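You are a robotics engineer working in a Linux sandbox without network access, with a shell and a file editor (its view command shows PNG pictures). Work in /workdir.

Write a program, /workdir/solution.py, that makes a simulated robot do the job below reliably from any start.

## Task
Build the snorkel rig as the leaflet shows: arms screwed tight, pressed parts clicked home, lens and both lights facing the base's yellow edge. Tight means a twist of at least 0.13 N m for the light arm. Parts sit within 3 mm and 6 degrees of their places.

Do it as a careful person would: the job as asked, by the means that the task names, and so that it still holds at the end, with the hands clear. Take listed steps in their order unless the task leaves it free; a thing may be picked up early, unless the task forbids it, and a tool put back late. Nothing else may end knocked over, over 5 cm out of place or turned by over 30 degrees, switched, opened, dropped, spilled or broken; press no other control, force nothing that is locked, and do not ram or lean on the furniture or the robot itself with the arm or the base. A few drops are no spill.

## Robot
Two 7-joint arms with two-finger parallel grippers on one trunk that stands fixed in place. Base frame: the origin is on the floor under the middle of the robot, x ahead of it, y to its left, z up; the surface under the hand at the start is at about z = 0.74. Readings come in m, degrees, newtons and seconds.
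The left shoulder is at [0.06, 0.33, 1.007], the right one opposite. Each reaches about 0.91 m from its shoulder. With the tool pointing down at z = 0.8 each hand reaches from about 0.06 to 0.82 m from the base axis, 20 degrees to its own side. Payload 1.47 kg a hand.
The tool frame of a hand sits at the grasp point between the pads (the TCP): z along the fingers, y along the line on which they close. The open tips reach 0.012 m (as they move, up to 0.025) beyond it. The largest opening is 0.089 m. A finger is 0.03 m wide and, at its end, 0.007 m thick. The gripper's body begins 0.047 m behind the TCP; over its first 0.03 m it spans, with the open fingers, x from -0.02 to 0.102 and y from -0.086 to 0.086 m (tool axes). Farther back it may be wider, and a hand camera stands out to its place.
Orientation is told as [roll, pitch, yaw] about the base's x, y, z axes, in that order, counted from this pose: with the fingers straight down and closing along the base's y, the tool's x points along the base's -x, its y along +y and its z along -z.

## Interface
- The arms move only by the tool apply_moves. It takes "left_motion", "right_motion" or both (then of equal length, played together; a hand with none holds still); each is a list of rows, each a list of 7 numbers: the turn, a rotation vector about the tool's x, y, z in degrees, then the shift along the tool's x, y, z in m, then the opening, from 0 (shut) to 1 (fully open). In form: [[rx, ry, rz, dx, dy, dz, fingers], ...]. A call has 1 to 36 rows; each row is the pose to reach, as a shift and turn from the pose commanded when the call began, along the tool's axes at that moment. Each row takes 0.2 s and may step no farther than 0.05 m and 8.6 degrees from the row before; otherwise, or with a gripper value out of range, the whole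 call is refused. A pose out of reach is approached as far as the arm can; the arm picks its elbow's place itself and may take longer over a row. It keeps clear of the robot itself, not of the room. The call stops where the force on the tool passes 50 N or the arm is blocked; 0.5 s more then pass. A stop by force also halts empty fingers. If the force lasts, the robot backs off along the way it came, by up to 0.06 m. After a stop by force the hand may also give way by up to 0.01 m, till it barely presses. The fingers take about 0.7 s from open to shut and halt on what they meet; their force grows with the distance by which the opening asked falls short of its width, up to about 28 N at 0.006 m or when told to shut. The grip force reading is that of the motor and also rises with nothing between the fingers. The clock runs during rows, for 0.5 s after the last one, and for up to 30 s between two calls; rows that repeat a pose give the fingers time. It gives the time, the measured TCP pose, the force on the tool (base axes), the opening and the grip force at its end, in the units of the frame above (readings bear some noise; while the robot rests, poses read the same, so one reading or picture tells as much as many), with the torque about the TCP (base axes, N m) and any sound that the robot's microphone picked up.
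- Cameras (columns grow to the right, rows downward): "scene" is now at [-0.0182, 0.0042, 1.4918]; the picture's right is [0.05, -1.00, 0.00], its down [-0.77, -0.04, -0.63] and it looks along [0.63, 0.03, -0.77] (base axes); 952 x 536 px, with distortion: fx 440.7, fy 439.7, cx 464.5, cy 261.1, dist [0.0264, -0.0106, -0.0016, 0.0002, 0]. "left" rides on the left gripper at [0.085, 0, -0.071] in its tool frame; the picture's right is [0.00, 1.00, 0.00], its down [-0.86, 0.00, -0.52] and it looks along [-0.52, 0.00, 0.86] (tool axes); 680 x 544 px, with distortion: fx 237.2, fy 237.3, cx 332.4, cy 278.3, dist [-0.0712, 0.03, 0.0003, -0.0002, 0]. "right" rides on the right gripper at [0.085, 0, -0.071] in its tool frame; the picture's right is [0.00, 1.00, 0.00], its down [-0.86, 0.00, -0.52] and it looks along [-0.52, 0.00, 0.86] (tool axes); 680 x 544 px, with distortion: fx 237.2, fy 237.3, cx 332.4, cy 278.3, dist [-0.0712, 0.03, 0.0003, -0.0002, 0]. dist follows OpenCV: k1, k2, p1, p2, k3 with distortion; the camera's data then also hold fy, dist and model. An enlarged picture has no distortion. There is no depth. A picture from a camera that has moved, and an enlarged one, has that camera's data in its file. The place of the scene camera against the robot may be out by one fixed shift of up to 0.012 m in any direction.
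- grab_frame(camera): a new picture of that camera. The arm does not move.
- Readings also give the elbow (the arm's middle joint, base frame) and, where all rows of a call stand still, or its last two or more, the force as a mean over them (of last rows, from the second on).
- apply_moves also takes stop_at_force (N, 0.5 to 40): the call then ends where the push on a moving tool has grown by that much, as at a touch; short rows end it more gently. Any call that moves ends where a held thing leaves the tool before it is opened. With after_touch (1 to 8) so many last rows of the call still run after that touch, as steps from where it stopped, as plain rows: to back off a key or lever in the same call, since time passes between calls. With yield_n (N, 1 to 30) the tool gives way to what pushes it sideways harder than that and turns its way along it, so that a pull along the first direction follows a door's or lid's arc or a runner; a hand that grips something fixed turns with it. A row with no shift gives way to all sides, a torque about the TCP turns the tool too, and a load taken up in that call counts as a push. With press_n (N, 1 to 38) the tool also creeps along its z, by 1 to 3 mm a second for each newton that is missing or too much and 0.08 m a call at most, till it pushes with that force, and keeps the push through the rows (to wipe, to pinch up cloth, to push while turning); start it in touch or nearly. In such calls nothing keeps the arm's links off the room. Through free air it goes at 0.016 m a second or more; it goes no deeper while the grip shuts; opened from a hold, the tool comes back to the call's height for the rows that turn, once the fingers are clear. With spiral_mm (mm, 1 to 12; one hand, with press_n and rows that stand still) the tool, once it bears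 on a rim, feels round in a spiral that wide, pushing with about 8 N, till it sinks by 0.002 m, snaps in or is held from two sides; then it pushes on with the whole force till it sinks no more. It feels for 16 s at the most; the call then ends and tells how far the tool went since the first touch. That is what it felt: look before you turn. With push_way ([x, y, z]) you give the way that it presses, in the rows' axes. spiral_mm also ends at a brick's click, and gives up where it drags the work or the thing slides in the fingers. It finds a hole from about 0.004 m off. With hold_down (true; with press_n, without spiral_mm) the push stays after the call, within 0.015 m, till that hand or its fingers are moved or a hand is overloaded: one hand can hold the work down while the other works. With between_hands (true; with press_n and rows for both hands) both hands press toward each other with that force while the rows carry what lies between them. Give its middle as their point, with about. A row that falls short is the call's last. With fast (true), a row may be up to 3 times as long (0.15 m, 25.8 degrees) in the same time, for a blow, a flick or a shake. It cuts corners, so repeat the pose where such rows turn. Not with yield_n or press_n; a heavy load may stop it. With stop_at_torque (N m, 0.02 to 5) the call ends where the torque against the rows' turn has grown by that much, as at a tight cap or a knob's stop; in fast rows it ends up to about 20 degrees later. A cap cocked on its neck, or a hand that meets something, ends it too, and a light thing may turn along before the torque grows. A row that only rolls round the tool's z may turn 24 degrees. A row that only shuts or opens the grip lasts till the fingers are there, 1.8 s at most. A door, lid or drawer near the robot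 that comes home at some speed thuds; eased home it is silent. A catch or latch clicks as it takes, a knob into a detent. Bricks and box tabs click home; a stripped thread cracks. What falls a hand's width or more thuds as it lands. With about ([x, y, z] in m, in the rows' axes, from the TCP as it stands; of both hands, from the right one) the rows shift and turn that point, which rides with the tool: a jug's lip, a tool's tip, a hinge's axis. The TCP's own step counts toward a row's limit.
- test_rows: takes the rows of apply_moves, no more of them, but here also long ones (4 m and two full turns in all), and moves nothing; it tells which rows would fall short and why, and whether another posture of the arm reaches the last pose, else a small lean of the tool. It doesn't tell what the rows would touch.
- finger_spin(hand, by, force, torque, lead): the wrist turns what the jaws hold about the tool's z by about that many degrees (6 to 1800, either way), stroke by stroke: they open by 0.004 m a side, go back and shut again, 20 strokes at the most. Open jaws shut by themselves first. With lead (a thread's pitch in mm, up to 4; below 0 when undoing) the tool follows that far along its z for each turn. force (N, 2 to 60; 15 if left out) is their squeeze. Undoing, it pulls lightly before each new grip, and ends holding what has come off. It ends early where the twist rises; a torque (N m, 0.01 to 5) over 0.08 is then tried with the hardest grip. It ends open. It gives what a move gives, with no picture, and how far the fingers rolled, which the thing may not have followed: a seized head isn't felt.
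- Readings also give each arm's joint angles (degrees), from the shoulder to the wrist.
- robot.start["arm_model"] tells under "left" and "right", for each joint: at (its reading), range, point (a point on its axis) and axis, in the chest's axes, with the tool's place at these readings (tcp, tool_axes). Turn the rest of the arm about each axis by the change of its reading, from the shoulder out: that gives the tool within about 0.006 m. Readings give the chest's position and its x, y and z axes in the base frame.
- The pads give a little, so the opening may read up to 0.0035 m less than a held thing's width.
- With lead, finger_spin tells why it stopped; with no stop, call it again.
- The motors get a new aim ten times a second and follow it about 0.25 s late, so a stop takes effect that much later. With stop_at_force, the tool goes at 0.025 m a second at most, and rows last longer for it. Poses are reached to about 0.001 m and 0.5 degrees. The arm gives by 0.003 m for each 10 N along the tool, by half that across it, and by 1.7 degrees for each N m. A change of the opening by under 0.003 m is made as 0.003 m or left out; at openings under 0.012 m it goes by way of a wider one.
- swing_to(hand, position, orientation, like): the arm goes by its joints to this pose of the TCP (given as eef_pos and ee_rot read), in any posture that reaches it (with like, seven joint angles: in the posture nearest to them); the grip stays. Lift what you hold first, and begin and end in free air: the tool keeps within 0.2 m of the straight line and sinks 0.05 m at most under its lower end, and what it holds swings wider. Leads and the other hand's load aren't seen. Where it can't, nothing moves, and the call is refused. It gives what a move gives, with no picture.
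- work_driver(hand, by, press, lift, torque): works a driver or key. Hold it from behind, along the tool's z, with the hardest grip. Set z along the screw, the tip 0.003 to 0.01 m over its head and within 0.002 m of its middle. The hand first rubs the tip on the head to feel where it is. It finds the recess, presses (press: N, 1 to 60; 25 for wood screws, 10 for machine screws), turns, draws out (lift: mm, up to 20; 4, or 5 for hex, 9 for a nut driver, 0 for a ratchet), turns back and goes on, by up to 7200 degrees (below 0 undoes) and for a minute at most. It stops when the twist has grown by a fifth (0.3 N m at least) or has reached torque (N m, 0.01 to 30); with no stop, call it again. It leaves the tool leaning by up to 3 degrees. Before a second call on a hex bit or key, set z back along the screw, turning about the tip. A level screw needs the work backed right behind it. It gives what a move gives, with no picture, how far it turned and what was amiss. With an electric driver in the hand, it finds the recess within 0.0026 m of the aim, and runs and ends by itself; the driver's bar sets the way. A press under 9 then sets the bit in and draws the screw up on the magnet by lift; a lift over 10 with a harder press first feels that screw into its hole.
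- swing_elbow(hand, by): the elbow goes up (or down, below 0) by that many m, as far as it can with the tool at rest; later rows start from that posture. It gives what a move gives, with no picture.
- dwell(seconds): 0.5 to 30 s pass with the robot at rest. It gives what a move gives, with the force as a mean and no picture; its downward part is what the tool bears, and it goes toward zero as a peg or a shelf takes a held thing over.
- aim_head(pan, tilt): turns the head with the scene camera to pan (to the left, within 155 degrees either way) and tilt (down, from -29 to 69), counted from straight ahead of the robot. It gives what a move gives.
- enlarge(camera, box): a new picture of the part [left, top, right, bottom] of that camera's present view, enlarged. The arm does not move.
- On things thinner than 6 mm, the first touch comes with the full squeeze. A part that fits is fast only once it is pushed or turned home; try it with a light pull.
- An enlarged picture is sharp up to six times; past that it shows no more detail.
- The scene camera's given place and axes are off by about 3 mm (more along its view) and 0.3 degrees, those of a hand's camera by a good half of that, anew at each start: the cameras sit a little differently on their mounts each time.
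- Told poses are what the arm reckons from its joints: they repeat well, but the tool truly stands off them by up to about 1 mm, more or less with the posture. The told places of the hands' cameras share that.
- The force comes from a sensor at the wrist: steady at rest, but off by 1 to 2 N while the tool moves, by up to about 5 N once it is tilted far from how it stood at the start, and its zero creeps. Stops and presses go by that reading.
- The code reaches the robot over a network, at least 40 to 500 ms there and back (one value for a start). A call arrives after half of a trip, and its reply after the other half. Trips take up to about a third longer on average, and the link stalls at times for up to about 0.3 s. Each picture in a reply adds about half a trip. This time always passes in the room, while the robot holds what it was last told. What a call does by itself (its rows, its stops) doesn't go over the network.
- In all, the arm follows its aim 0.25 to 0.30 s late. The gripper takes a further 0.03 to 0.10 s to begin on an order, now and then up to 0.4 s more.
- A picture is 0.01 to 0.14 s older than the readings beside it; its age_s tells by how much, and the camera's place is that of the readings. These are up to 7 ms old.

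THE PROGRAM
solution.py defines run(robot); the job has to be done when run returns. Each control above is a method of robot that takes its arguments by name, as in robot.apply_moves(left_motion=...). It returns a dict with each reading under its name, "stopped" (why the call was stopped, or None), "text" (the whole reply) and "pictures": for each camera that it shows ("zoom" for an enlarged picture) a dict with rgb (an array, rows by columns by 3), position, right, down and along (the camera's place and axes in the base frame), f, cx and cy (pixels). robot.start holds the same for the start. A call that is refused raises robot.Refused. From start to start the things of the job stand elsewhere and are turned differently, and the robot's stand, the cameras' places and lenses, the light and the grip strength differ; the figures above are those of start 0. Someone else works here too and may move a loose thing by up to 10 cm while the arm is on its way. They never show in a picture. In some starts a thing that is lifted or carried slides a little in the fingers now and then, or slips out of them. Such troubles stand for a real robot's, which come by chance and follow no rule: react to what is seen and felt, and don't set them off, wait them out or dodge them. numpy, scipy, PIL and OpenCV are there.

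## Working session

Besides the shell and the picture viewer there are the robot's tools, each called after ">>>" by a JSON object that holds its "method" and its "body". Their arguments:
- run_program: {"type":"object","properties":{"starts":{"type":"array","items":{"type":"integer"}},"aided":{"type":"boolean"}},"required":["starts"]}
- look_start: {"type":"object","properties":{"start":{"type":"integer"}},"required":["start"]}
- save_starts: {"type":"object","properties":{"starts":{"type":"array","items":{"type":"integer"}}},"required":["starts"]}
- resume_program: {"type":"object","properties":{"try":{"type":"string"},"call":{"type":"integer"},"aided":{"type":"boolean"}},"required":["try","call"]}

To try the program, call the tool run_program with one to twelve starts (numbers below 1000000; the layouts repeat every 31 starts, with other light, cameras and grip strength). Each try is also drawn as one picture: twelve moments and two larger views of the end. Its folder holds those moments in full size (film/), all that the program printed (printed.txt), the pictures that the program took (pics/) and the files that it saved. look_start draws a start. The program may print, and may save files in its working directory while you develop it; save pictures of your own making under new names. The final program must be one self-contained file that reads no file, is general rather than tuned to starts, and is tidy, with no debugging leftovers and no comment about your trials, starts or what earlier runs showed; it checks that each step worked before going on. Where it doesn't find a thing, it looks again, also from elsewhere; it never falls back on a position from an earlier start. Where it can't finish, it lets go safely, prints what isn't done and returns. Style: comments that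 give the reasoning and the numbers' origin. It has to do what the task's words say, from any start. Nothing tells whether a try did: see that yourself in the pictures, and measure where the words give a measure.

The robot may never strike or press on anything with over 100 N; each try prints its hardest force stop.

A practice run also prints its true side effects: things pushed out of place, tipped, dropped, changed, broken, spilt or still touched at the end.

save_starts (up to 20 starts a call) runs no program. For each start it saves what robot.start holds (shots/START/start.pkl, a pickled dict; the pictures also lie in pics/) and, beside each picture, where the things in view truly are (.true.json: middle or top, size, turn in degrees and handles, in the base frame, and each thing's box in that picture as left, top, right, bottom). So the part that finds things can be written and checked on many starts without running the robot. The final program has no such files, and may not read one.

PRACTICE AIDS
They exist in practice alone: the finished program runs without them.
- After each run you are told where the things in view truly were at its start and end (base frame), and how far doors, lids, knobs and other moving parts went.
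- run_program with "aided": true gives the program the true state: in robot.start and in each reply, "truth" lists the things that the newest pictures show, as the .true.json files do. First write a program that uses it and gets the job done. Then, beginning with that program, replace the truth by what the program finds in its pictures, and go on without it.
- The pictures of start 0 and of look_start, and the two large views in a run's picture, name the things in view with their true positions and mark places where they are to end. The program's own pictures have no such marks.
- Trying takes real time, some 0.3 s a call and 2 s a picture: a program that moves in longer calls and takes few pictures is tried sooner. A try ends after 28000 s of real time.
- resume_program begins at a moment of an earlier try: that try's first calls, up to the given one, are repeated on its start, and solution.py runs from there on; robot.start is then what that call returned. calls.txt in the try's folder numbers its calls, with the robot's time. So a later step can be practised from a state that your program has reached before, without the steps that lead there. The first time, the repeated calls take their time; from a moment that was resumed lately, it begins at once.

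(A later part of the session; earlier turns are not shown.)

>>> {"method": "run_program", "body": {"starts": [177,178,180,181,182,183,185,155,157,163,170,175]}}

```text
start 177: the program ran to its end; ended at 1257 s after 533 calls; force stops 0; side effects: none; picture: runs/033_start177/film.png
truly, at the start (base frame, m): rig base middle [0.398, -0.074, 0.797], turned -154.0 degrees; white dive camera middle [0.585, -0.162, 0.766], turned 165.0 degrees; anti-fog cartridge middle [0.494, -0.35, 0.766], turned -92.0 degrees; dive filter middle [0.605, -0.259, 0.78], turned -74.0 degrees; bridge bar middle [0.714, 0.028, 0.762], turned -95.0 degrees; blue grip middle [0.674, 0.284, 0.782], turned -7.0 degrees; orange float middle [0.677, 0.203, 0.761], turned -131.0 degrees; orange float middle [0.836, 0.226, 0.761], turned 79.0 degrees; blue grip middle [0.641, -0.108, 0.782], turned -180.0 degrees; orange float middle [0.723, -0.188, 0.761], turned 11.0 degrees; orange float middle [0.35, -0.236, 0.761], turned -165.0 degrees; dive housing middle [0.575, -0.016, 0.761], turned 93.0 degrees; housing lid middle [0.595, -0.465, 0.753], turned 126.0 degrees; bubble level middle [0.779, -0.347, 0.748], turned -136.0 degrees; light arm middle [0.564, 0.461, 0.809], turned -80.0 degrees; dive light middle [0.56, 0.252, 0.755], turned -157.0 degrees
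truly, at the end (base frame, m): rig base middle [0.397, -0.075, 0.797], turned -154.0 degrees; white dive camera middle [0.405, -0.073, 0.781], turned -154.0 degrees; anti-fog cartridge middle [0.368, -0.09, 0.781], turned 26.0 degrees; dive filter middle [0.394, -0.049, 0.788], turned 26.0 degrees; bridge bar middle [0.397, -0.076, 0.844], turned -154.0 degrees; blue grip middle [0.308, -0.119, 0.793], turned -72.0 degrees; orange float middle [0.488, -0.032, 0.923], turned -151.0 degrees; orange float middle [0.308, -0.119, 0.923], turned 29.0 degrees; blue grip middle [0.487, -0.033, 0.793], turned -154.0 degrees; orange float middle [0.308, -0.119, 0.881], turned 36.0 degrees; orange float middle [0.488, -0.033, 0.881], turned -139.0 degrees; dive housing middle [0.395, -0.07, 0.772], turned -154.0 degrees; housing lid middle [0.398, -0.076, 0.8], turned -155.0 degrees; bubble level middle [0.397, -0.076, 0.853], turned -54.0 degrees; light arm middle [0.307, -0.119, 0.901], turned 105.0 degrees; dive light middle [0.488, -0.033, 0.97], turned -155.0 degrees
The snorkel rig is built.

start 178: the program ran to its end; ended at 1052 s after 508 calls; force stops 0; side effects: none; picture: runs/033_start178/film.png
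truly, at the start (base frame, m): rig base middle [0.562, 0.011, 0.797], turned -92.0 degrees; white dive camera middle [0.427, -0.267, 0.766], turned 109.0 degrees; anti-fog cartridge middle [0.461, -0.422, 0.766], turned -62.0 degrees; dive filter middle [0.562, -0.33, 0.78], turned -105.0 degrees; bridge bar middle [0.697, 0.022, 0.762], turned 95.0 degrees; blue grip middle [0.423, 0.503, 0.782], turned -41.0 degrees; orange float middle [0.529, 0.256, 0.761], turned 89.0 degrees; orange float middle [0.35, 0.229, 0.761], turned -166.0 degrees; blue grip middle [0.747, 0.329, 0.782], turned -13.0 degrees; orange float middle [0.494, -0.182, 0.761], turned 11.0 degrees; orange float middle [0.765, -0.305, 0.761], turned -14.0 degrees; dive housing middle [0.44, 0.115, 0.761], turned 15.0 degrees; housing lid middle [0.414, 0.022, 0.753], turned -159.0 degrees; bubble level middle [0.668, -0.207, 0.748], turned 129.0 degrees; light arm middle [0.638, 0.41, 0.809], turned -90.0 degrees; dive light middle [0.424, 0.364, 0.755], turned 67.0 degrees
truly, at the end (base frame, m): rig base middle [0.562, 0.011, 0.797], turned -92.0 degrees; white dive camera middle [0.563, 0.019, 0.781], turned -91.0 degrees; anti-fog cartridge middle [0.561, -0.022, 0.781], turned 89.0 degrees; dive filter middle [0.537, 0.02, 0.788], turned -92.0 degrees; bridge bar middle [0.563, 0.011, 0.844], turned 88.0 degrees; blue grip middle [0.56, -0.089, 0.793], turned -118.0 degrees; orange float middle [0.566, 0.11, 0.881], turned 87.0 degrees; orange float middle [0.566, 0.111, 0.923], turned -167.0 degrees; blue grip middle [0.566, 0.111, 0.793], turned -44.0 degrees; orange float middle [0.559, -0.089, 0.881], turned 24.0 degrees; orange float middle [0.559, -0.089, 0.923], turned 12.0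 degrees; dive housing middle [0.556, 0.011, 0.772], turned -92.0 degrees; housing lid middle [0.563, 0.011, 0.8], turned -92.0 degrees; bubble level middle [0.563, 0.011, 0.853], turned 142.0 degrees; light arm middle [0.56, -0.089, 0.901], turned -165.0 degrees; dive light middle [0.56, -0.089, 0.97], turned -93.0 degrees
The snorkel rig is built.

start 180: the program ran to its end; ended at 1140 s after 521 calls; force stops 0; side effects: none; picture: runs/033_start180/film.png
truly, at the start (base frame, m): rig base middle [0.462, -0.063, 0.797], turned -4.0 degrees; white dive camera middle [0.43, -0.229, 0.766], turned -91.0 degrees; anti-fog cartridge middle [0.429, -0.379, 0.766], turned -44.0 degrees; dive filter middle [0.622, -0.327, 0.78], turned -64.0 degrees; bridge bar middle [0.625, -0.113, 0.748], turned -90.0 degrees; blue grip middle [0.512, 0.04, 0.782], turned -98.0 degrees; orange float middle [0.363, 0.248, 0.761], turned 160.0 degrees; orange float middle [0.553, 0.159, 0.761], turned -123.0 degrees; blue grip middle [0.795, 0.201, 0.782], turned 54.0 degrees; orange float middle [0.287, -0.291, 0.761], turned 76.0 degrees; orange float middle [0.501, -0.175, 0.761], turned -168.0 degrees; dive housing middle [0.707, -0.158, 0.761], turned -14.0 degrees; housing lid middle [0.705, -0.437, 0.753], turned 147.0 degrees; bubble level middle [0.623, -0.56, 0.748], turned -84.0 degrees; light arm middle [0.652, 0.42, 0.809], turned -78.0 degrees; dive light middle [0.42, 0.107, 0.755], turned -46.0 degrees
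truly, at the end (base frame, m): rig base middle [0.462, -0.063, 0.797], turned -5.0 degrees; white dive camera middle [0.455, -0.062, 0.781], turned -5.0 degrees; anti-fog cartridge middle [0.495, -0.065, 0.781], turned -5.0 degrees; dive filter middle [0.452, -0.088, 0.788], turned -5.0 degrees; bridge bar middle [0.462, -0.062, 0.844], turned 175.0 degrees; blue grip middle [0.362, -0.054, 0.793], turned -118.0 degrees; orange float middle [0.562, -0.071, 0.923], turned 125.0 degrees; orange float middle [0.562, -0.072, 0.881], turned -138.0 degrees; blue grip middle [0.562, -0.071, 0.793], turned 35.0 degrees; orange float middle [0.362, -0.054, 0.923], turned 101.0 degrees; orange float middle [0.362, -0.054, 0.881], turned -142.0 degrees; dive housing middle [0.462, -0.069, 0.772], turned -5.0 degrees; housing lid middle [0.462, -0.062, 0.8], turned 175.0 degrees; bubble level middle [0.462, -0.062, 0.853], turned -30.0 degrees; light arm middle [0.562, -0.071, 0.901], turned -152.0 degrees; dive light middle [0.363, -0.054, 0.97], turned -5.0 degrees
The snorkel rig is built.

start 181: the program ran to its end; ended at 1131 s after 507 calls; force stops 0; side effects: none; picture: runs/033_start181/film.png
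truly, at the start (base frame, m): rig base middle [0.424, 0.064, 0.797], turned -178.0 degrees; white dive camera middle [0.355, -0.168, 0.766], turned 148.0 degrees; anti-fog cartridge middle [0.593, -0.324, 0.766], turned -72.0 degrees; dive filter middle [0.687, -0.263, 0.78], turned -127.0 degrees; bridge bar middle [0.664, -0.06, 0.748], turned 83.0 degrees; blue grip middle [0.486, 0.199, 0.782], turned -32.0 degrees; orange float middle [0.35, 0.282, 0.761], turned 88.0 degrees; orange float middle [0.586, -0.115, 0.761], turned -117.0 degrees; blue grip middle [0.5, -0.135, 0.782], turned 132.0 degrees; orange float middle [0.334, -0.35, 0.761], turned 157.0 degrees; orange float middle [0.535, -0.213, 0.761], turned 139.0 degrees; dive housing middle [0.681, -0.433, 0.761], turned 88.0 degrees; housing lid middle [0.379, -0.073, 0.753], turned -13.0 degrees; bubble level middle [0.426, -0.386, 0.748], turned 83.0 degrees; light arm middle [0.652, 0.407, 0.809], turned -77.0 degrees; dive light middle [0.707, 0.188, 0.755], turned 147.0 degrees
truly, at the end (base frame, m): rig base middle [0.422, 0.065, 0.797], turned -178.0 degrees; white dive camera middle [0.429, 0.064, 0.781], turned -178.0 degrees; anti-fog cartridge middle [0.389, 0.064, 0.781], turned 2.0 degrees; dive filter middle [0.429, 0.091, 0.788], turned -178.0 degrees; bridge bar middle [0.421, 0.064, 0.844], turned 2.0 degrees; blue grip middle [0.521, 0.068, 0.793], turned -45.0 degrees; orange float middle [0.322, 0.061, 0.881], turned 60.0 degrees; orange float middle [0.521, 0.068, 0.881], turned -85.0 degrees; blue grip middle [0.322, 0.06, 0.793], turned 164.0 degrees; orange float middle [0.322, 0.061, 0.923], turned -141.0 degrees; orange float middle [0.522, 0.068, 0.923], turned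 171.0 degrees; dive housing middle [0.422, 0.071, 0.772], turned -178.0 degrees; housing lid middle [0.422, 0.064, 0.8], turned 2.0 degrees; bubble level middle [0.421, 0.064, 0.853], turned 145.0 degrees; light arm middle [0.322, 0.06, 0.901], turned -150.0 degrees; dive light middle [0.522, 0.068, 0.97], turned -178.0 degrees
The snorkel rig is built.

start 182: the program ran to its end; ended at 1225 s after 533 calls; force stops 0; side effects: none; picture: runs/033_start182/film.png
truly, at the start (base frame, m): rig base middle [0.413, 0.041, 0.797], turned 2.0 degrees; white dive camera middle [0.35, -0.276, 0.766], turned -150.0 degrees; anti-fog cartridge middle [0.684, -0.392, 0.766], turned -107.0 degrees; dive filter middle [0.563, -0.252, 0.78], turned -126.0 degrees; bridge bar middle [0.682, 0.032, 0.748], turned 90.0 degrees; blue grip middle [0.593, 0.037, 0.782], turned 147.0 degrees; orange float middle [0.534, 0.207, 0.761], turned -35.0 degrees; orange float middle [0.823, 0.2, 0.761], turned 153.0 degrees; blue grip middle [0.583, 0.132, 0.782], turned 175.0 degrees; orange float middle [0.43, -0.295, 0.761], turned 76.0 degrees; orange float middle [0.759, -0.32, 0.761], turned 150.0 degrees; dive housing middle [0.572, -0.145, 0.761], turned -13.0 degrees; housing lid middle [0.688, -0.198, 0.753], turned -62.0 degrees; bubble level middle [0.624, -0.524, 0.748], turned 130.0 degrees; light arm middle [0.754, 0.411, 0.809], turned -79.0 degrees; dive light middle [0.628, 0.298, 0.767], turned 96.0 degrees
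truly, at the end (base frame, m): rig base middle [0.413, 0.033, 0.797], turned 1.0 degrees; white dive camera middle [0.405, 0.034, 0.781], turned 1.0 degrees; anti-fog cartridge middle [0.446, 0.036, 0.781], turned -179.0 degrees; dive filter middle [0.405, 0.008, 0.788], turned -179.0 degrees; bridge bar middle [0.413, 0.034, 0.844], turned -179.0 degrees; blue grip middle [0.313, 0.032, 0.793], turned 134.0 degrees; orange float middle [0.313, 0.033, 0.881], turned -64.0 degrees; orange float middle [0.313, 0.032, 0.923], turned 124.0 degrees; blue grip middle [0.512, 0.036, 0.793], turned 161.0 degrees; orange float middle [0.513, 0.036, 0.881], turned 123.0 degrees; orange float middle [0.513, 0.037, 0.923], turned -164.0 degrees; dive housing middle [0.413, 0.028, 0.772], turned 1.0 degrees; housing lid middle [0.413, 0.034, 0.8], turned 1.0 degrees; bubble level middle [0.413, 0.034, 0.853], turned -169.0 degrees; light arm middle [0.513, 0.036, 0.901], turned -121.0 degrees; dive light middle [0.313, 0.032, 0.97], turned 0.0 degrees
The snorkel rig is built.

start 183: the program ran to its end; ended at 1241 s after 477 calls; force stops 0; side effects: none; picture: runs/033_start183/film.png
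truly, at the start (base frame, m): rig base middle [0.391, 0.034, 0.797], turned -167.0 degrees; white dive camera middle [0.642, -0.219, 0.766], turned -30.0 degrees; anti-fog cartridge middle [0.509, -0.5, 0.766], turned -78.0 degrees; dive filter middle [0.604, -0.424, 0.78], turned -91.0 degrees; bridge bar middle [0.426, -0.197, 0.748], turned -116.0 degrees; blue grip middle [0.557, -0.093, 0.782], turned 5.0 degrees; orange float middle [0.753, 0.316, 0.761], turned 77.0 degrees; orange float middle [0.391, 0.18, 0.761], turned 39.0 degrees; blue grip middle [0.692, 0.393, 0.782], turned -143.0 degrees; orange float middle [0.548, -0.185, 0.761], turned 54.0 degrees; orange float middle [0.744, -0.565, 0.761], turned 149.0 degrees; dive housing middle [0.695, -0.329, 0.761], turned -102.0 degrees; housing lid middle [0.31, -0.37, 0.753], turned 8.0 degrees; bubble level middle [0.5, -0.403, 0.748], turned 28.0 degrees; light arm middle [0.648, 0.295, 0.809], turned -94.0 degrees; dive light middle [0.564, 0.297, 0.767], turned -4.0 degrees
truly, at the end (base frame, m): rig base middle [0.392, 0.032, 0.797], turned -168.0 degrees; white dive camera middle [0.4, 0.032, 0.781], turned -168.0 degrees; anti-fog cartridge middle [0.36, 0.024, 0.781], turned 12.0 degrees; dive filter middle [0.394, 0.058, 0.788], turned 12.0 degrees; bridge bar middle [0.346, 0.118, 0.749], turned -162.0 degrees; blue grip middle [0.49, 0.051, 0.793], turned 17.0 degrees; orange float middle [0.753, 0.316, 0.761], turned 77.0 degrees; orange float middle [0.382, 0.205, 0.761], turned 34.0 degrees; blue grip middle [0.294, 0.01, 0.793], turned 169.0 degrees; orange float middle [0.548, -0.185, 0.761], turned 54.0 degrees; orange float middle [0.744, -0.565, 0.761], turned 149.0 degrees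; dive housing middle [0.391, 0.037, 0.772], turned -168.0 degrees; housing lid middle [0.392, 0.031, 0.8], turned 12.0 degrees; bubble level middle [0.5, -0.403, 0.748], turned 28.0 degrees; light arm middle [0.648, 0.295, 0.809], turned -94.0 degrees; dive light middle [0.564, 0.297, 0.767], turned -4.0 degrees
Stopped: the jaws missed the bar. Not mounted: bar, arm, arm, float, float, float, float, level, light, light

start 185: the program ran to its end; ended at 1313 s after 577 calls; force stops 0; side effects: none; picture: runs/033_start185/film.png
truly, at the start (base frame, m): rig base middle [0.503, -0.029, 0.797], turned -105.0 degrees; white dive camera middle [0.758, -0.388, 0.766], turned -170.0 degrees; anti-fog cartridge middle [0.588, -0.431, 0.766], turned -67.0 degrees; dive filter middle [0.631, -0.308, 0.78], turned -105.0 degrees; bridge bar middle [0.667, 0.037, 0.755], turned 102.0 degrees; blue grip middle [0.395, 0.096, 0.782], turned 6.0 degrees; orange float middle [0.737, 0.332, 0.761], turned 27.0 degrees; orange float middle [0.847, 0.28, 0.761], turned 131.0 degrees; blue grip middle [0.722, 0.449, 0.782], turned 76.0 degrees; orange float middle [0.721, -0.214, 0.761], turned 144.0 degrees; orange float middle [0.813, -0.319, 0.761], turned -163.0 degrees; dive housing middle [0.649, -0.479, 0.761], turned 89.0 degrees; housing lid middle [0.444, -0.537, 0.753], turned -151.0 degrees; bubble level middle [0.386, -0.363, 0.748], turned -135.0 degrees; light arm middle [0.658, 0.363, 0.809], turned -90.0 degrees; dive light middle [0.793, 0.156, 0.755], turned 5.0 degrees
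truly, at the end (base frame, m): rig base middle [0.502, -0.033, 0.797], turned -105.0 degrees; white dive camera middle [0.505, -0.025, 0.781], turned -105.0 degrees; dive filter middle [0.48, -0.019, 0.788], turned -105.0 degrees; bridge bar middle [0.503, -0.033, 0.844], turned 75.0 degrees; blue grip middle [0.529, 0.063, 0.793], turned 5.0 degrees; orange float middle [0.529, 0.063, 0.923], turned -2.0 degrees; orange float middle [0.477, -0.131, 0.923], turned 86.0 degrees; blue grip middle [0.477, -0.131, 0.793], turned 15.0 degrees; orange float middle [0.529, 0.064, 0.881], turned 174.0 degrees; orange float middle [0.477, -0.13, 0.881], turned -139.0 degrees; dive housing middle [0.497, -0.032, 0.772], turned -105.0 degrees; housing lid middle [0.503, -0.034, 0.8], turned -105.0 degrees; bubble level middle [0.503, -0.033, 0.853], turned -104.0 degrees; light arm middle [0.478, -0.13, 0.901], turned -150.0 degrees; dive light middle [0.478, -0.13, 0.97], turned -105.0 degrees; light arm middle [0.529, 0.063, 0.901], turned -103.0 degrees
The snorkel rig is built.

start 155: the program ran to its end; ended at 1200 s after 527 calls; force stops 0; side effects: none; picture: runs/033_start155/film.png
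truly, at the start (base frame, m): rig base middle [0.515, 0.019, 0.797], turned 117.0 degrees; white dive camera middle [0.713, -0.299, 0.766], turned -94.0 degrees; anti-fog cartridge middle [0.53, -0.418, 0.766], turned -72.0 degrees; dive filter middle [0.588, -0.327, 0.78], turned -84.0 degrees; bridge bar middle [0.748, 0.085, 0.762], turned -91.0 degrees; blue grip middle [0.589, 0.212, 0.782], turned 148.0 degrees; orange float middle [0.819, 0.282, 0.761], turned -144.0 degrees; orange float middle [0.501, 0.199, 0.761], turned -146.0 degrees; blue grip middle [0.657, 0.194, 0.782], turned 114.0 degrees; orange float middle [0.782, -0.279, 0.761], turned -116.0 degrees; orange float middle [0.684, -0.124, 0.761], turned -26.0 degrees; dive housing middle [0.454, -0.212, 0.761], turned 91.0 degrees; housing lid middle [0.585, -0.181, 0.753], turned 65.0 degrees; bubble level middle [0.528, -0.33, 0.748], turned -180.0 degrees; light arm middle [0.613, 0.476, 0.809], turned -56.0 degrees; dive light middle [0.528, 0.452, 0.767], turned -121.0 degrees
truly, at the end (base frame, m): rig base middle [0.515, 0.021, 0.797], turned 116.0 degrees; white dive camera middle [0.518, 0.014, 0.781], turned 116.0 degrees; anti-fog cartridge middle [0.5, 0.051, 0.781], turned 116.0 degrees; dive filter middle [0.542, 0.025, 0.788], turned 117.0 degrees; bridge bar middle [0.514, 0.021, 0.844], turned 116.0 degrees; blue grip middle [0.471, 0.111, 0.793], turned 130.0 degrees; orange float middle [0.471, 0.11, 0.923], turned -178.0 degrees; orange float middle [0.47, 0.11, 0.881], turned -135.0 degrees; blue grip middle [0.557, -0.069, 0.793], turned 94.0 degrees; orange float middle [0.558, -0.069, 0.923], turned -91.0 degrees; orange float middle [0.558, -0.069, 0.881],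 turned -15.0 degrees; dive housing middle [0.52, 0.024, 0.772], turned 116.0 degrees; housing lid middle [0.514, 0.021, 0.8], turned 116.0 degrees; bubble level middle [0.514, 0.021, 0.853], turned -139.0 degrees; light arm middle [0.47, 0.111, 0.901], turned -121.0 degrees; dive light middle [0.558, -0.069, 0.97], turned 115.0 degrees
The snorkel rig is built.

start 157: the program ran to its end; ended at 562 s after 237 calls; force stops 0; side effects: rig bridge is still touched; picture: runs/033_start157/film.png
truly, at the start (base frame, m): rig base middle [0.61, 0.059, 0.797], turned -87.0 degrees; white dive camera middle [0.671, -0.442, 0.766], turned 94.0 degrees; anti-fog cartridge middle [0.58, -0.29, 0.766], turned -45.0 degrees; dive filter middle [0.665, -0.278, 0.78], turned -86.0 degrees; bridge bar middle [0.762, 0.098, 0.762], turned -81.0 degrees; blue grip middle [0.528, 0.16, 0.782], turned 73.0 degrees; orange float middle [0.363, 0.316, 0.761], turned 164.0 degrees; orange float middle [0.629, 0.246, 0.761], turned -58.0 degrees; blue grip middle [0.402, 0.236, 0.782], turned 48.0 degrees; orange float middle [0.888, -0.221, 0.761], turned 178.0 degrees; orange float middle [0.718, -0.12, 0.761], turned -144.0 degrees; dive housing middle [0.476, -0.032, 0.761], turned 55.0 degrees; housing lid middle [0.394, -0.17, 0.753], turned -170.0 degrees; bubble level middle [0.547, -0.143, 0.748], turned -45.0 degrees; light arm middle [0.691, 0.454, 0.809], turned -84.0 degrees; dive light middle [0.59, 0.529, 0.755], turned -126.0 degrees
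truly, at the end (base frame, m): rig base middle [0.609, 0.059, 0.797], turned -87.0 degrees; white dive camera middle [0.61, 0.066, 0.781], turned -87.0 degrees; anti-fog cartridge middle [0.612, 0.025, 0.781], turned 94.0 degrees; dive filter middle [0.583, 0.065, 0.788], turned -87.0 degrees; bridge bar middle [0.32, 0.53, 1.078], turned 40.0 degrees; blue grip middle [0.605, 0.159, 0.793], turned 76.0 degrees; orange float middle [0.363, 0.316, 0.761], turned 164.0 degrees; orange float middle [0.629, 0.246, 0.761], turned -58.0 degrees; blue grip middle [0.616, -0.041, 0.793], turned 21.0 degrees; orange float middle [0.888, -0.221, 0.761], turned 178.0 degrees; orange float middle [0.718, -0.12, 0.761], turned -144.0 degrees; dive housing middle [0.604, 0.058, 0.772], turned -87.0 degrees; housing lid middle [0.61, 0.059, 0.8], turned 93.0 degrees; bubble level middle [0.547, -0.143, 0.748], turned -45.0 degrees; light arm middle [0.691, 0.454, 0.809], turned -84.0 degrees; dive light middle [0.59, 0.529, 0.755], turned -126.0 degrees
Stopped: there is nowhere to put a part down. Not mounted: bar, arm, arm, float, float, float, float, level, light, light

start 163: the program ran to its end; ended at 1194 s after 559 calls; force stops 0; side effects: none; picture: runs/033_start163/film.png
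truly, at the start (base frame, m): rig base middle [0.433, 0.017, 0.797], turned -169.0 degrees; white dive camera middle [0.773, -0.242, 0.766], turned -33.0 degrees; anti-fog cartridge middle [0.567, -0.396, 0.766], turned -68.0 degrees; dive filter middle [0.565, -0.322, 0.78], turned -115.0 degrees; bridge bar middle [0.649, 0.027, 0.748], turned -97.0 degrees; blue grip middle [0.44, 0.187, 0.782], turned -44.0 degrees; orange float middle [0.52, 0.228, 0.761], turned -77.0 degrees; orange float middle [0.739, 0.317, 0.761], turned 88.0 degrees; blue grip middle [0.756, 0.462, 0.782], turned -175.0 degrees; orange float middle [0.724, -0.377, 0.761], turned 155.0 degrees; orange float middle [0.653, -0.157, 0.761], turned -169.0 degrees; dive housing middle [0.431, -0.382, 0.761], turned 126.0 degrees; housing lid middle [0.521, -0.099, 0.753], turned -160.0 degrees; bubble level middle [0.7, -0.47, 0.748], turned -103.0 degrees; light arm middle [0.577, 0.39, 0.809], turned -114.0 degrees; dive light middle [0.499, 0.397, 0.767], turned -119.0 degrees
truly, at the end (base frame, m): rig base middle [0.432, 0.018, 0.797], turned -170.0 degrees; white dive camera middle [0.44, 0.019, 0.781], turned -170.0 degrees; anti-fog cartridge middle [0.4, 0.011, 0.781], turned 10.0 degrees; dive filter middle [0.435, 0.044, 0.788], turned -171.0 degrees; bridge bar middle [0.432, 0.017, 0.844], turned -170.0 degrees; blue grip middle [0.53, 0.034, 0.793], turned -66.0 degrees; orange float middle [0.531, 0.034, 0.881], turned -97.0 degrees; orange float middle [0.531, 0.034, 0.923], turned 53.0 degrees; blue grip middle [0.334, 0.0, 0.793], turned 119.0 degrees; orange float middle [0.333, 0.0, 0.923], turned -151.0 degrees; orange float middle [0.333, 0.0, 0.881], turned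 -130.0 degrees; dive housing middle [0.431, 0.024, 0.772], turned -170.0 degrees; housing lid middle [0.432, 0.017, 0.8], turned -170.0 degrees; bubble level middle [0.432, 0.017, 0.853], turned -38.0 degrees; light arm middle [0.333, 0.0, 0.901], turned -179.0 degrees; dive light middle [0.333, 0.0, 0.97], turned -170.0 degrees
The snorkel rig is built.

start 170: the program ran to its end; ended at 1153 s after 516 calls; force stops 0; side effects: none; picture: runs/033_start170/film.png
truly, at the start (base frame, m): rig base middle [0.574, -0.098, 0.797], turned -92.0 degrees; white dive camera middle [0.652, -0.307, 0.766], turned 83.0 degrees; anti-fog cartridge middle [0.414, -0.42, 0.766], turned -93.0 degrees; dive filter middle [0.635, -0.494, 0.78], turned -72.0 degrees; bridge bar middle [0.739, -0.052, 0.762], turned -86.0 degrees; blue grip middle [0.574, 0.087, 0.782], turned 77.0 degrees; orange float middle [0.475, 0.049, 0.761], turned -149.0 degrees; orange float middle [0.755, 0.128, 0.761], turned 48.0 degrees; blue grip middle [0.419, -0.047, 0.782], turned -92.0 degrees; orange float middle [0.879, -0.433, 0.761], turned -38.0 degrees; orange float middle [0.616, -0.41, 0.761], turned -8.0 degrees; dive housing middle [0.749, -0.524, 0.761], turned 10.0 degrees; housing lid middle [0.52, -0.31, 0.753], turned -119.0 degrees; bubble level middle [0.515, -0.612, 0.748], turned -38.0 degrees; light arm middle [0.723, 0.294, 0.809], turned -91.0 degrees; dive light middle [0.538, 0.246, 0.761], turned 174.0 degrees
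truly, at the end (base frame, m): rig base middle [0.572, -0.102, 0.797], turned -92.0 degrees; white dive camera middle [0.572, -0.094, 0.781], turned -92.0 degrees; anti-fog cartridge middle [0.571, -0.135, 0.781], turned 89.0 degrees; dive filter middle [0.546, -0.093, 0.788], turned 88.0 degrees; bridge bar middle [0.573, -0.102, 0.844], turned -92.0 degrees; blue grip middle [0.576, -0.002, 0.793], turned 75.0 degrees; orange float middle [0.576, -0.002, 0.881], turned -151.0 degrees; orange float middle [0.576, -0.002, 0.923], turned 31.0 degrees; blue grip middle [0.568, -0.202, 0.793], turned -124.0 degrees; orange float middle [0.569, -0.202, 0.923], turned -10.0 degrees; orange float middle [0.569, -0.201, 0.881], turned 20.0 degrees; dive housing middle [0.566, -0.102, 0.772], turned -92.0 degrees; housing lid middle [0.573, -0.102, 0.8], turned -92.0 degrees; bubble level middle [0.573, -0.102, 0.853], turned 19.0 degrees; light arm middle [0.569, -0.202, 0.901], turned 178.0 degrees; dive light middle [0.569, -0.202, 0.97], turned -92.0 degrees
The snorkel rig is built.

start 175: the program ran to its end; ended at 1360 s after 567 calls; force stops 0; side effects: none; picture: runs/033_start175/film.png
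truly, at the start (base frame, m): rig base middle [0.449, -0.039, 0.797], turned 128.0 degrees; white dive camera middle [0.342, -0.352, 0.766], turned 100.0 degrees; anti-fog cartridge middle [0.506, -0.501, 0.766], turned -85.0 degrees; dive filter middle [0.54, -0.401, 0.78], turned -57.0 degrees; bridge bar middle [0.682, 0.055, 0.748], turned 92.0 degrees; blue grip middle [0.56, 0.135, 0.782], turned -118.0 degrees; orange float middle [0.434, 0.156, 0.761], turned -10.0 degrees; orange float middle [0.783, 0.242, 0.761], turned -91.0 degrees; blue grip middle [0.605, 0.347, 0.782], turned -165.0 degrees; orange float middle [0.548, -0.279, 0.761], turned 71.0 degrees; orange float middle [0.707, -0.483, 0.761], turned -23.0 degrees; dive housing middle [0.444, -0.233, 0.761], turned -129.0 degrees; housing lid middle [0.646, -0.191, 0.753], turned 74.0 degrees; bubble level middle [0.511, -0.6, 0.748], turned 45.0 degrees; light arm middle [0.518, 0.308, 0.809], turned -106.0 degrees; dive light middle [0.722, 0.327, 0.755], turned -53.0 degrees
truly, at the end (base frame, m): rig base middle [0.448, -0.039, 0.797], turned 128.0 degrees; white dive camera middle [0.452, -0.046, 0.781], turned 129.0 degrees; anti-fog cartridge middle [0.427, -0.014, 0.781], turned 129.0 degrees; dive filter middle [0.473, -0.03, 0.788], turned -52.0 degrees; bridge bar middle [0.447, -0.04, 0.844], turned 129.0 degrees; blue grip middle [0.509, -0.118, 0.793], turned -155.0 degrees; orange float middle [0.384, 0.038, 0.881], turned -16.0 degrees; orange float middle [0.385, 0.039, 0.923], turned -128.0 degrees; blue grip middle [0.385, 0.038, 0.793], turned 158.0 degrees; orange float middle [0.509, -0.118, 0.881], turned 100.0 degrees; orange float middle [0.509, -0.118, 0.923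], turned 11.0 degrees; dive housing middle [0.452, -0.036, 0.772], turned 128.0 degrees; housing lid middle [0.447, -0.04, 0.8], turned -52.0 degrees; bubble level middle [0.447, -0.04, 0.853], turned 114.0 degrees; light arm middle [0.385, 0.038, 0.901], turned -157.0 degrees; dive light middle [0.385, 0.038, 0.97], turned 129.0 degrees
The snorkel rig is built.
```

```bash
cd /workdir; cat dev/lg; n=$(grep -n "bar" runs/033_start157/log.txt | sed -n 2p | cut -d: -f1); grep -n "route bar" runs/033_start157/log.txt | head -2; awk '/route bar/{f=1} f' runs/033_start157/log.txt | cut -c1-210 | head -70
```

```text
#!/bin/bash
# lg RUN
grep -v "text: \[\]" /workdir/runs/$1/log.txt | grep -v "route.*held.* [lr][0-9]*([0-9.]*)d[0-9]*w[0-9]*$" | sed 's/stopped in row [0-9]* ([a-z]* hand)://; s/; the commanded.*//; s/  */ /g; s/\[ /[/g; s/\. / /g; s/\.\]/]/g; s/-0\([] ]\)/0\1/g; s/^\[\([0-9]*\)s c\([0-9]*\)\]/\1c\2/' | cut -c1-${W:-220}
123:[456s c215] route bar  0.4s l12(3.5)d6w28 l10(1.8)d6w28
129:[480s c224] route bar  0.4s l11(3.6)d6w28 l10(1.8)d6w28
[456s c215] route bar  0.4s l12(3.5)d6w28 l10(1.8)d6w28
[466s c219] go l [671 107 858]y-168l[0 0] 10s 
[466s c220] inspect bar l [761.5  99.  753.6]y99.4l4.8 d[-4.4  3.5  1.2]r[-1.5  8.9  1.3] 0.93 n1  #50
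[466s c220] ROUTE bar  6.8s l15(4.1)d3w10 l20(3.6)d3w10 l0(2.3)d6w28 l0(1.6)d6w28
[480s c223] go l [750  99 849]y-170l[  1 -15] 13s 
[480s c224] inspect bar l [762.3  98.4 753.5]y-80.5l1.9 d[-0.1 -1.  -0.1]r[ 2.  -6.2  0.2] 0.8 n2  #51
[480s c224] route bar  0.4s l11(3.6)d6w28 l10(1.8)d6w28
[505s c227] go l [757 113 841]y99l[-10  -4] 25s 
[505s c228] inspect bar l [762.4  98.1 753.6]y99.4l1.4 d[ 0.1 -0.2  0.1]r[ 0.2  0.5 -0.1] 0.86 n3  #52
[510s c231] inspect bar l  d[ 0.7 -0.1  0.6]r[-0.2  5.3 -0.2] 0.83 n3  #53
[524s c234] NOGO l [584  86 902]y93l[-10  -1] 0s q[-159  -77  146   22   43   82  -73] at [760 102 818]y99l[-10   0] 
[524s c234] NOGO l [637  31 902]y-87l[10  1] 0s q[-159  -77  146   22   43   82  -73] at [760 102 818]y99l[-10   0] 
[524s c234] ROUTE bar held 4.9s l10(2.4)d6w28 r10(2.4)d6w28 r10(2.1)d6w28
[524s c234] NOGO l [436 198 794]y-150l[ 5 -9] 0s q[-159  -77  146   22   43   82  -73] at [760 102 818]y99l[-10   0] 
[524s c234] ROUTE bar held 5.4s l10(2.4)d6w28 r10(2.4)d6w28 r10(2.1)d6w28
[524s c234] NOGO l [ 396 -198  794]y150l[-5 -9] 0s q[-159  -77  146   22   43   82  -73] at [760 102 818]y99l[-10   0] 
[524s c234] ROUTE bar held 5.6s l10(2.4)d6w28 r10(2.4)d6w28 r10(2.1)d6w28
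[524s c234] NOGO l [ 396 -200  794]y180l[  0 -10] 0s q[-159  -77  146   22   43   82  -73] at [760 102 818]y99l[-10   0] 
[524s c234] ROUTE bar held 4.9s l10(2.4)d6w28 r10(2.4)d6w28 r10(2.1)d6w28
[524s c234] NOGO l [ 396 -100  794]y180l[  0 -10] 0s q[-159  -77  146   22   43   82  -73] at [760 102 818]y99l[-10   0] 
[524s c234] ROUTE bar held 5.1s l10(2.4)d6w28 r10(2.4)d6w28 r10(2.1)d6w28
[524s c234] NOGO l [396 100 794]y180l[  0 -10] 0s q[-159  -77  146   22   43   82  -73] at [760 102 818]y99l[-10   0] 
[524s c234] ROUTE bar held 4.5s l10(2.4)d6w28 r10(2.4)d6w28 r10(2.1)d6w28
[524s c234] NOGO l [396   0 794]y180l[  0 -10] 0s q[-159  -77  146   22   43   82  -73] at [760 102 818]y99l[-10   0] 
[524s c234] ROUTE bar held 5.1s l10(2.4)d6w28 r10(2.4)d6w28 r10(2.1)d6w28
[524s c234] NOGO l [400   4 794]y90l[-10   0] 0s q[-159  -77  146   22   43   82  -73] at [760 102 818]y99l[-10   0] 
[524s c234] ROUTE bar held 5.2s l10(2.4)d6w28 r10(2.5)d6w28 r10(2.1)d6w28
[524s c234] NOGO l [338 184 794]y120l[-9 -5] 0s q[-159  -77  146   22   43   82  -73] at [760 102 818]y99l[-10   0] 
[524s c234] ROUTE bar held 4.7s l10(2.4)d6w28 r10(2.4)d6w28 r10(2.1)d6w28
[524s c234] NOGO l [400 -96 794]y90l[-10   0] 0s q[-159  -77  146   22   43   82  -73] at [760 102 818]y99l[-10   0] 
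[524s c234] ROUTE bar held 4.5s l10(2.4)d6w28 r10(2.4)d6w28 r10(2.1)d6w28
[524s c234] NOGO l [400 104 794]y90l[-10   0] 0s q[-159  -77  146   22   43   82  -73] at [760 102 818]y99l[-10   0] 
[524s c234] ROUTE bar held 4.4s l10(2.4)d6w28 r10(2.5)d6w28 r10(2.1)d6w28
[524s c234] NOGO l [336 180 794]y180l[  0 -10] 0s q[-159  -77  146   22   43   82  -73] at [760 102 818]y99l[-10   0] 
[524s c234] ROUTE bar held 4.2s l10(2.5)d6w28 r10(2.4)d6w28 r10(2.1)d6w28
[524s c234] NOGO l [336 178 794]y-150l[ 5 -9] 0s q[-159  -77  146   22   43   82  -73] at [760 102 818]y99l[-10   0] 
[524s c234] ROUTE bar held 4.2s l10(2.4)d6w28 r0(2.3)d6w28 r0(2.3)d6w28
[524s c234] NOGO l [396 -98 794]y150l[-5 -9] 0s q[-159  -77  146   22   43   82  -73] at [760 102 818]y99l[-10   0] 
[524s c234] ROUTE bar held 3.9s l10(2.5)d6w28 r10(2.4)d6w28 r10(2.1)d6w28
[524s c234] NOGO l [396  98 794]y-150l[ 5 -9] 0s q[-159  -77  146   22   43   82  -73] at [760 102 818]y99l[-10   0] 
[524s c234] ROUTE bar held 4.1s l10(2.5)d6w28 r10(2.4)d6w28 r10(2.1)d6w28
[524s c234] NOGO l [ 402 -196  794]y60l[-9  5] 0s q[-159  -77  146   22   43   82  -73] at [760 102 818]y99l[-10   0] 
[524s c234] ROUTE bar held 4.0s l10(2.4)d6w28 r0(2.3)d6w28 r0(2.3)d6w28
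[524s c234] NOGO l [398 104 794]y120l[-9 -5] 0s q[-159  -77  146   22   43   82  -73] at [760 102 818]y99l[-10   0] 
[524s c234] ROUTE bar held 3.9s l10(2.5)d6w28 r10(2.4)d6w28 r10(2.1)d6w28
[524s c234] NOGO l [402 -96 794]y60l[-9  5] 0s q[-159  -77  146   22   43   82  -73] at [760 102 818]y99l[-10   0] 
[524s c234] ROUTE bar held 3.9s l10(2.4)d6w28 r0(2.3)d6w28 r0(2.3)d6w28
[524s c234] NOGO l [ 400 -196  794]y90l[-10   0] 0s q[-159  -77  146   22   43   82  -73] at [760 102 818]y99l[-10   0] 
[524s c234] ROUTE bar held 3.7s l10(2.4)d6w28 r0(2.3)d6w28 r0(2.3)d6w28
[524s c234] NOGO l [396   2 794]y150l[-5 -9] 0s q[-159  -77  146   22   43   82  -73] at [760 102 818]y99l[-10   0] 
[524s c234] ROUTE bar held 3.3s l10(2.4)d6w28 r0(2.3)d6w28 r0(2.3)d6w28
[524s c234] NOGO l [398   4 794]y120l[-9 -5] 0s q[-159  -77  146   22   43   82  -73] at [760 102 818]y99l[-10   0] 
[524s c234] ROUTE bar held 2.8s l10(2.5)d6w28 r10(2.4)d6w28 r10(2.1)d6w28
[524s c234] NOGO l [396  -2 794]y-150l[ 5 -9] 0s q[-159  -77  146   22   43   82  -73] at [760 102 818]y99l[-10   0] 
[524s c234] ROUTE bar held 3.0s l10(2.5)d6w28 r10(2.4)d6w28 r10(2.1)d6w28
[524s c234] NOGO l [402   4 794]y60l[-9  5] 0s q[-159  -77  146   22   43   82  -73] at [760 102 818]y99l[-10   0] 
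[524s c234] ROUTE bar held 3.2s l10(2.5)d6w28 r10(2.4)d6w28 r10(2.1)d6w28
[524s c234] NOGO l [440 204 794]y90l[-10   0] 0s q[-159  -77  146   22   43   82  -73] at [760 102 818]y99l[-10   0] 
[524s c234] ROUTE bar held 3.2s l10(2.4)d6w28 r0(2.4)d6w28 r0(2.3)d6w28
[524s c234] NOGO l [ 398 -196  794]y120l[-9 -5] 0s q[-159  -77  146   22   43   82  -73] at [760 102 818]y99l[-10   0] 
[524s c234] ROUTE bar held 3.0s l10(2.4)d6w28 r0(2.4)d6w28 r0(2.3)d6w28
[524s c234] NOGO l [396 102 794]y150l[-5 -9] 0s q[-159  -77  146   22   43   82  -73] at [760 102 818]y99l[-10   0] 
[524s c234] TROUBLE no way takes the bar home
[524s c234] ===== bar [ 0.   0.  95.5] cpu230
[524s c234] NOGO l [336 182 794]y150l[-5 -9] 0s q[-159  -77  146   22   43   82  -73] at [760 102 818]y99l[-10   0] 
[524s c234] NOGO l [398 -96 794]y120l[-9 -5] 0s q[-159  -77  146   22   43   82  -73] at [760 102 818]y99l[-10   0] 
[524s c234] NOGO l [438 196 794]y-120l[ 9 -5] 0s q[-159  -77  146   22   43   82  -73] at [760 102 818]y99l[-10   0] 
[524s c234] NOGO l [ 396 -102  794]y-150l[ 5 -9] 0s q[-159  -77  146   22   43   82  -73] at [760 102 818]y99l[-10   0] 
[524s c234] NOGO l [402 104 794]y60l[-9  5] 0s q[-159  -77  146   22   43   82  -73] at [760 102 818]y99l[-10   0] 
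[524s c234] NOGO l [ 396 -202  794]y-150l[ 5 -9] 0s q[-159  -77  146   22   43   82  -73] at [760 102 818]y99l[-10   0] 
```

```bash
cd /workdir; awk '/route bar/{f=1} f' runs/033_start183/log.txt | grep -v "^\[[0-9]*s c[0-9]*\] *\(way\|follow\|travel\)" | cut -c1-190 | head -90
```

```text
[391s c223] route bar  0.8s r32(1.9)d12w28 r10(1.0)d12w28
[397s c226] go r [ 375 -205  866]y-158l[0 0] 6s 
[397s c227] inspect bar r [ 424.8 -197.3  739.3]y64.3l0.1 d[ 13.3  -7.5 -19.9]r[20.6 25.   2.5] 0.93 n1  #53
[397s c227] route bar  0.3s r0(2.3)d6w28 r0(1.5)d6w28
[403s c230] go r [ 425 -197  827]y-116l[0 0] 6s 
[403s c231] inspect bar r [ 424.9 -197.4  739. ]y-115.7l0.3 d[ 0.2 -0.1 -1. ]r[-0.3  0.1 -0. ] 0.88 n2  #54
[407s c234] inspect bar r  d[-0.5 -0.1  0.2]r[ 0.2 -0.1  0.1] 0.72 n3  #55
[426s c239]    apply r  [363.1  50.  902.8] F[-0.1, 0.1, 0.2] Tz0.0 w0.0 stopped in row 11 (right hand): the held thing left the tool; the commanded pose is now the measured one {'heard': 't
[427s c240] NOGO r [362  50 900]y-168l[0 0] 5s q[-23  53  92 116 -56  76  78] at [363  50 903]y-168l[ 0 -1] the bar slipped out of the hand
[427s c240] TROUBLE the bar slipped out of the hand
[427s c240] ===== bar [ 0.   0.  95.5] cpu97
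[430s c246] SEEK far 2s float:0.77 [380.3 207.  740. ]y-0.0l0.1 moved27  bar:0.88 [336.1 131.5 750. ]y19.3l38.3  #56
[430s c246] STUDY bar
[439s c249] go l [302 158 855]y145l[0 0] 9s 
[439s c250] inspect bar l [339.  129.8 749.6]y19.3l41.4 d[ 2.8 -1.3 -0.7]r[-3.2 -0.3 -0. ] 0.87 n1  #57
[447s c252] go l [252 152 854]y25l[0 0] 8s 
[447s c253] inspect bar l [338.7 130.  748.3]y19.3l40.8 d[-0.2  0.1 -1.2]r[0.5 0.2 0. ] 0.87 n2  #58
[447s c253] ROUTE bar  6.9s r11(3.3)d3w10 r30(4.0)d3w10 l0(2.2)d6w28 l0(1.5)d6w28
[466s c257] go r [328 161 834]y-71l[-10  -4] 20s 
[466s c258] inspect bar r [338.6 129.9 748.9]y19.3l40.8 d[-0.1 -0.1  0.6]r[-0.   0.1 -0.1] 0.83 n3  #59
[478s c261] inspect bar r  d[-0.5  0.3  0.5]r[-1.9 -0.6 -0. ] 0.78 n3  #60
[495s c265] TROUBLE the jaws missed the bar
[495s c265] ===== bar [ 0.   0.  95.5] cpu131
[500s c267] STUDY bar
[504s c269] go l [304 157 854]y145l[0 0] 4s 
[504s c270] inspect bar l [339.  128.  749.3]y19.5l41.4 d[ 0.8 -2.2 -0.2]r[1.4 0.3 0.2] 0.9 n1  #61
[512s c272] go l [252 150 854]y24l[0 0] 8s 
[512s c273] inspect bar l [339.2 128.3 748.3]y19.4l40.8 d[ 0.2  0.2 -1. ]r[ 0.6  0.1 -0.1] 0.87 n2  #62
[512s c273] ROUTE bar  7.9s r11(3.3)d3w10 r30(4.0)d3w10 l0(2.2)d6w28 l0(1.5)d6w28
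[532s c276] go r [328 159 834]y-71l[-10  -4] 20s 
[532s c277] inspect bar r [338.8 128.1 748.7]y19.4l40.8 d[-0.3 -0.1  0.4]r[-0.   0.1 -0. ] 0.82 n3  #63
[544s c280] inspect bar r  d[0.2 0.1 0. ]r[-0.5  0.  -0.2] 0.83 n3  #64
[563s c286] TROUBLE the jaws missed the bar
[563s c286] ===== bar [ 0.   0.  95.5] cpu165
[568s c288] STUDY bar
[575s c291] go r [317  98 853]y-121l[0 0] 7s 
[575s c292] LOW inspect bar r [340.9 132.  739.9]y19.1l0.0 d[ 3.8 -1.5 -6.7]r[39.  13.4 -0.1] 0.6 n1  #65
[599s c295] go l [318  99 846]y55l[0 0] 24s 
[599s c296] inspect bar l [338.8 127.  749. ]y19.0l41.2 d[-3.9  0.3  7. ]r[-39.  -13.2   0. ] 0.69 n2  #66
[599s c296] ROUTE bar  8.1s r11(3.3)d3w10 r30(4.0)d3w10 l0(2.2)d6w28 l0(1.5)d6w28
[631s c300] go r [328 159 835]y-71l[-11  -3] 32s 
[631s c301] inspect bar r [339.5 127.2 749.4]y19.0l41.2 d[0.7 0.1 0.3]r[ 0.1 -0.1 -0. ] 0.77 n3  #67
[642s c304] inspect bar r  d[ 0.1  0.  -0. ]r[-0.2 -0.2 -0. ] 0.78 n3  #68
[657s c309] TROUBLE the jaws missed the bar
[657s c309] ===== bar [ 0.   0.  95.5] cpu218
[663s c311] STUDY bar
[667s c313] go l [306 154 854]y144l[0 0] 4s 
[667s c314] inspect bar l [339.1 125.9 749.5]y19.2l41.4 d[-0.6 -1.3  0.1]r[ 0.1 -0.1  0.2] 0.88 n1  #69
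[674s c316] go l [253 148 854]y24l[0 0] 8s 
[674s c317] inspect bar l [339.2 126.4 747.5]y19.2l40.4 d[ 0.1  0.4 -1.9]r[ 1.   0.2 -0.1] 0.87 n2  #70
[674s c317] ROUTE bar  7.1s r10(3.3)d3w10 r30(4.0)d3w10 l0(2.2)d6w28 l0(1.5)d6w28
[693s c320] go r [328 157 834]y-71l[-10  -4] 19s 
[693s c321] inspect bar r [339.  125.9 749.3]y19.2l41.3 d[-0.2 -0.3  1.7]r[-0.9 -0.3  0. ] 0.78 n3  #71
[704s c324] inspect bar r  d[ 0.4  0.7 -0.2]r[-0.2 -0.1 -0.1] 0.81 n3  #72
[721s c330] TROUBLE the jaws missed the bar
[721s c330] ===== bar [ 0.   0.  95.5] cpu247
[727s c332] STUDY bar
[731s c334] go l [306 154 854]y144l[0 0] 4s 
[731s c335] inspect bar l [339.8 126.  749.2]y19.3l41.3 d[ 0.3 -0.7  0.1]r[0.1 0.2 0.2] 0.88 n1  #73
[738s c337] go l [253 148 854]y24l[0 0] 8s 
[738s c338] inspect bar l [339.5 126.1 747.9]y19.2l40.7 d[-0.3  0.1 -1.3]r[ 0.6  0.1 -0. ] 0.88 n2  #74
[738s c338] ROUTE bar  7.3s r11(3.3)d3w10 r30(4.0)d3w10 l0(2.2)d6w28 l0(1.5)d6w28
[757s c341] go r [328 157 834]y-71l[-10  -4] 19s 
[757s c342] inspect bar r [339.3 125.6 750. ]y19.2l41.7 d[-0.2 -0.4  2. ]r[-0.9 -0.4  0. ] 0.75 n3  #75
[768s c345] inspect bar r  d[1.  0.7 0.4]r[ 1.4  0.9 -0.4] 0.78 n3  #76
[781s c349] TROUBLE the jaws missed the bar
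[781s c349] ===== bar [ 0.   0.  95.5] cpu274
[786s c351] STUDY bar
[790s c353] go l [306 154 855]y144l[0 0] 4s 
[790s c354] inspect bar l [341.3 124.  749.5]y18.6l41.4 d[ 1.1 -2.3 -0.9]r[-1.1 -0.8 -0.2] 0.89 n1  #77
[797s c356] go l [255 147 854]y24l[0 0] 7s 
[797s c357] inspect bar l [342.4 125.  746.5]y18.6l39.9 d[ 1.1  0.8 -2.9]r[1.4 0.5 0. ] 0.84 n2  #78
[797s c357] ROUTE bar  8.2s r10(3.5)d3w10 r30(3.9)d3w10 l0(2.2)d6w28 l0(1.5)d6w28
[833s c360] go r [332 155 836]y-71l[-9 -3] 36s 
[833s c361] inspect bar r [341.5 124.1 749.6]y18.6l41.3 d[-0.9 -0.8  2.9]r[-1.3 -0.3 -0. ] 0.72 n3  #79
[843s c364] inspect bar r  d[0.1 1.1 0.3]r[-0.1  0.2 -0.1] 0.82 n3  #80
[855s c368] TROUBLE the jaws missed the bar
[855s c368] ===== bar [ 0.   0.  95.5] cpu316
[860s c370] STUDY bar
[867s c373] go r [319  95 854]y-121l[0 0] 7s 
[867s c374] inspect bar r [338.6 124.9 751.9]y19.6l37.3 d[-3.2 -0.9  2.5]r[ 4.9 -1.5  1.1] 0.78 n1  #81
[890s c377] go l [314  96 857]y54l[0 0] 23s 
[890s c378] inspect bar l [341.4 124.5 748.8]y18.7l41.1 d[ 3.1  0.2 -3.4]r[-4.7  1.7 -1. ] 0.74 n2  #82
[890s c378] ROUTE bar  7.1s r11(3.3)d3w10 r30(4.0)d3w10 l0(2.2)d6w28 l0(1.5)d6w28
[918s c382] go r [331 156 835]y-71l[-11  -3] 28s 
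[918s c383] inspect bar r [341.7 124.3 749.6]y18.5l41.3 d[ 0.2 -0.2  0.7]r[-0.1 -0.4 -0.2] 0.74 n3  #83
[928s c386] inspect bar r  d[-0.   0.2 -0.5]r[0.1 0.1 0. ] 0.79 n3  #84
[939s c391] TROUBLE the jaws missed the bar
[939s c391] ===== bar [ 0.   0.  95.5] cpu359
[944s c393] STUDY bar
```

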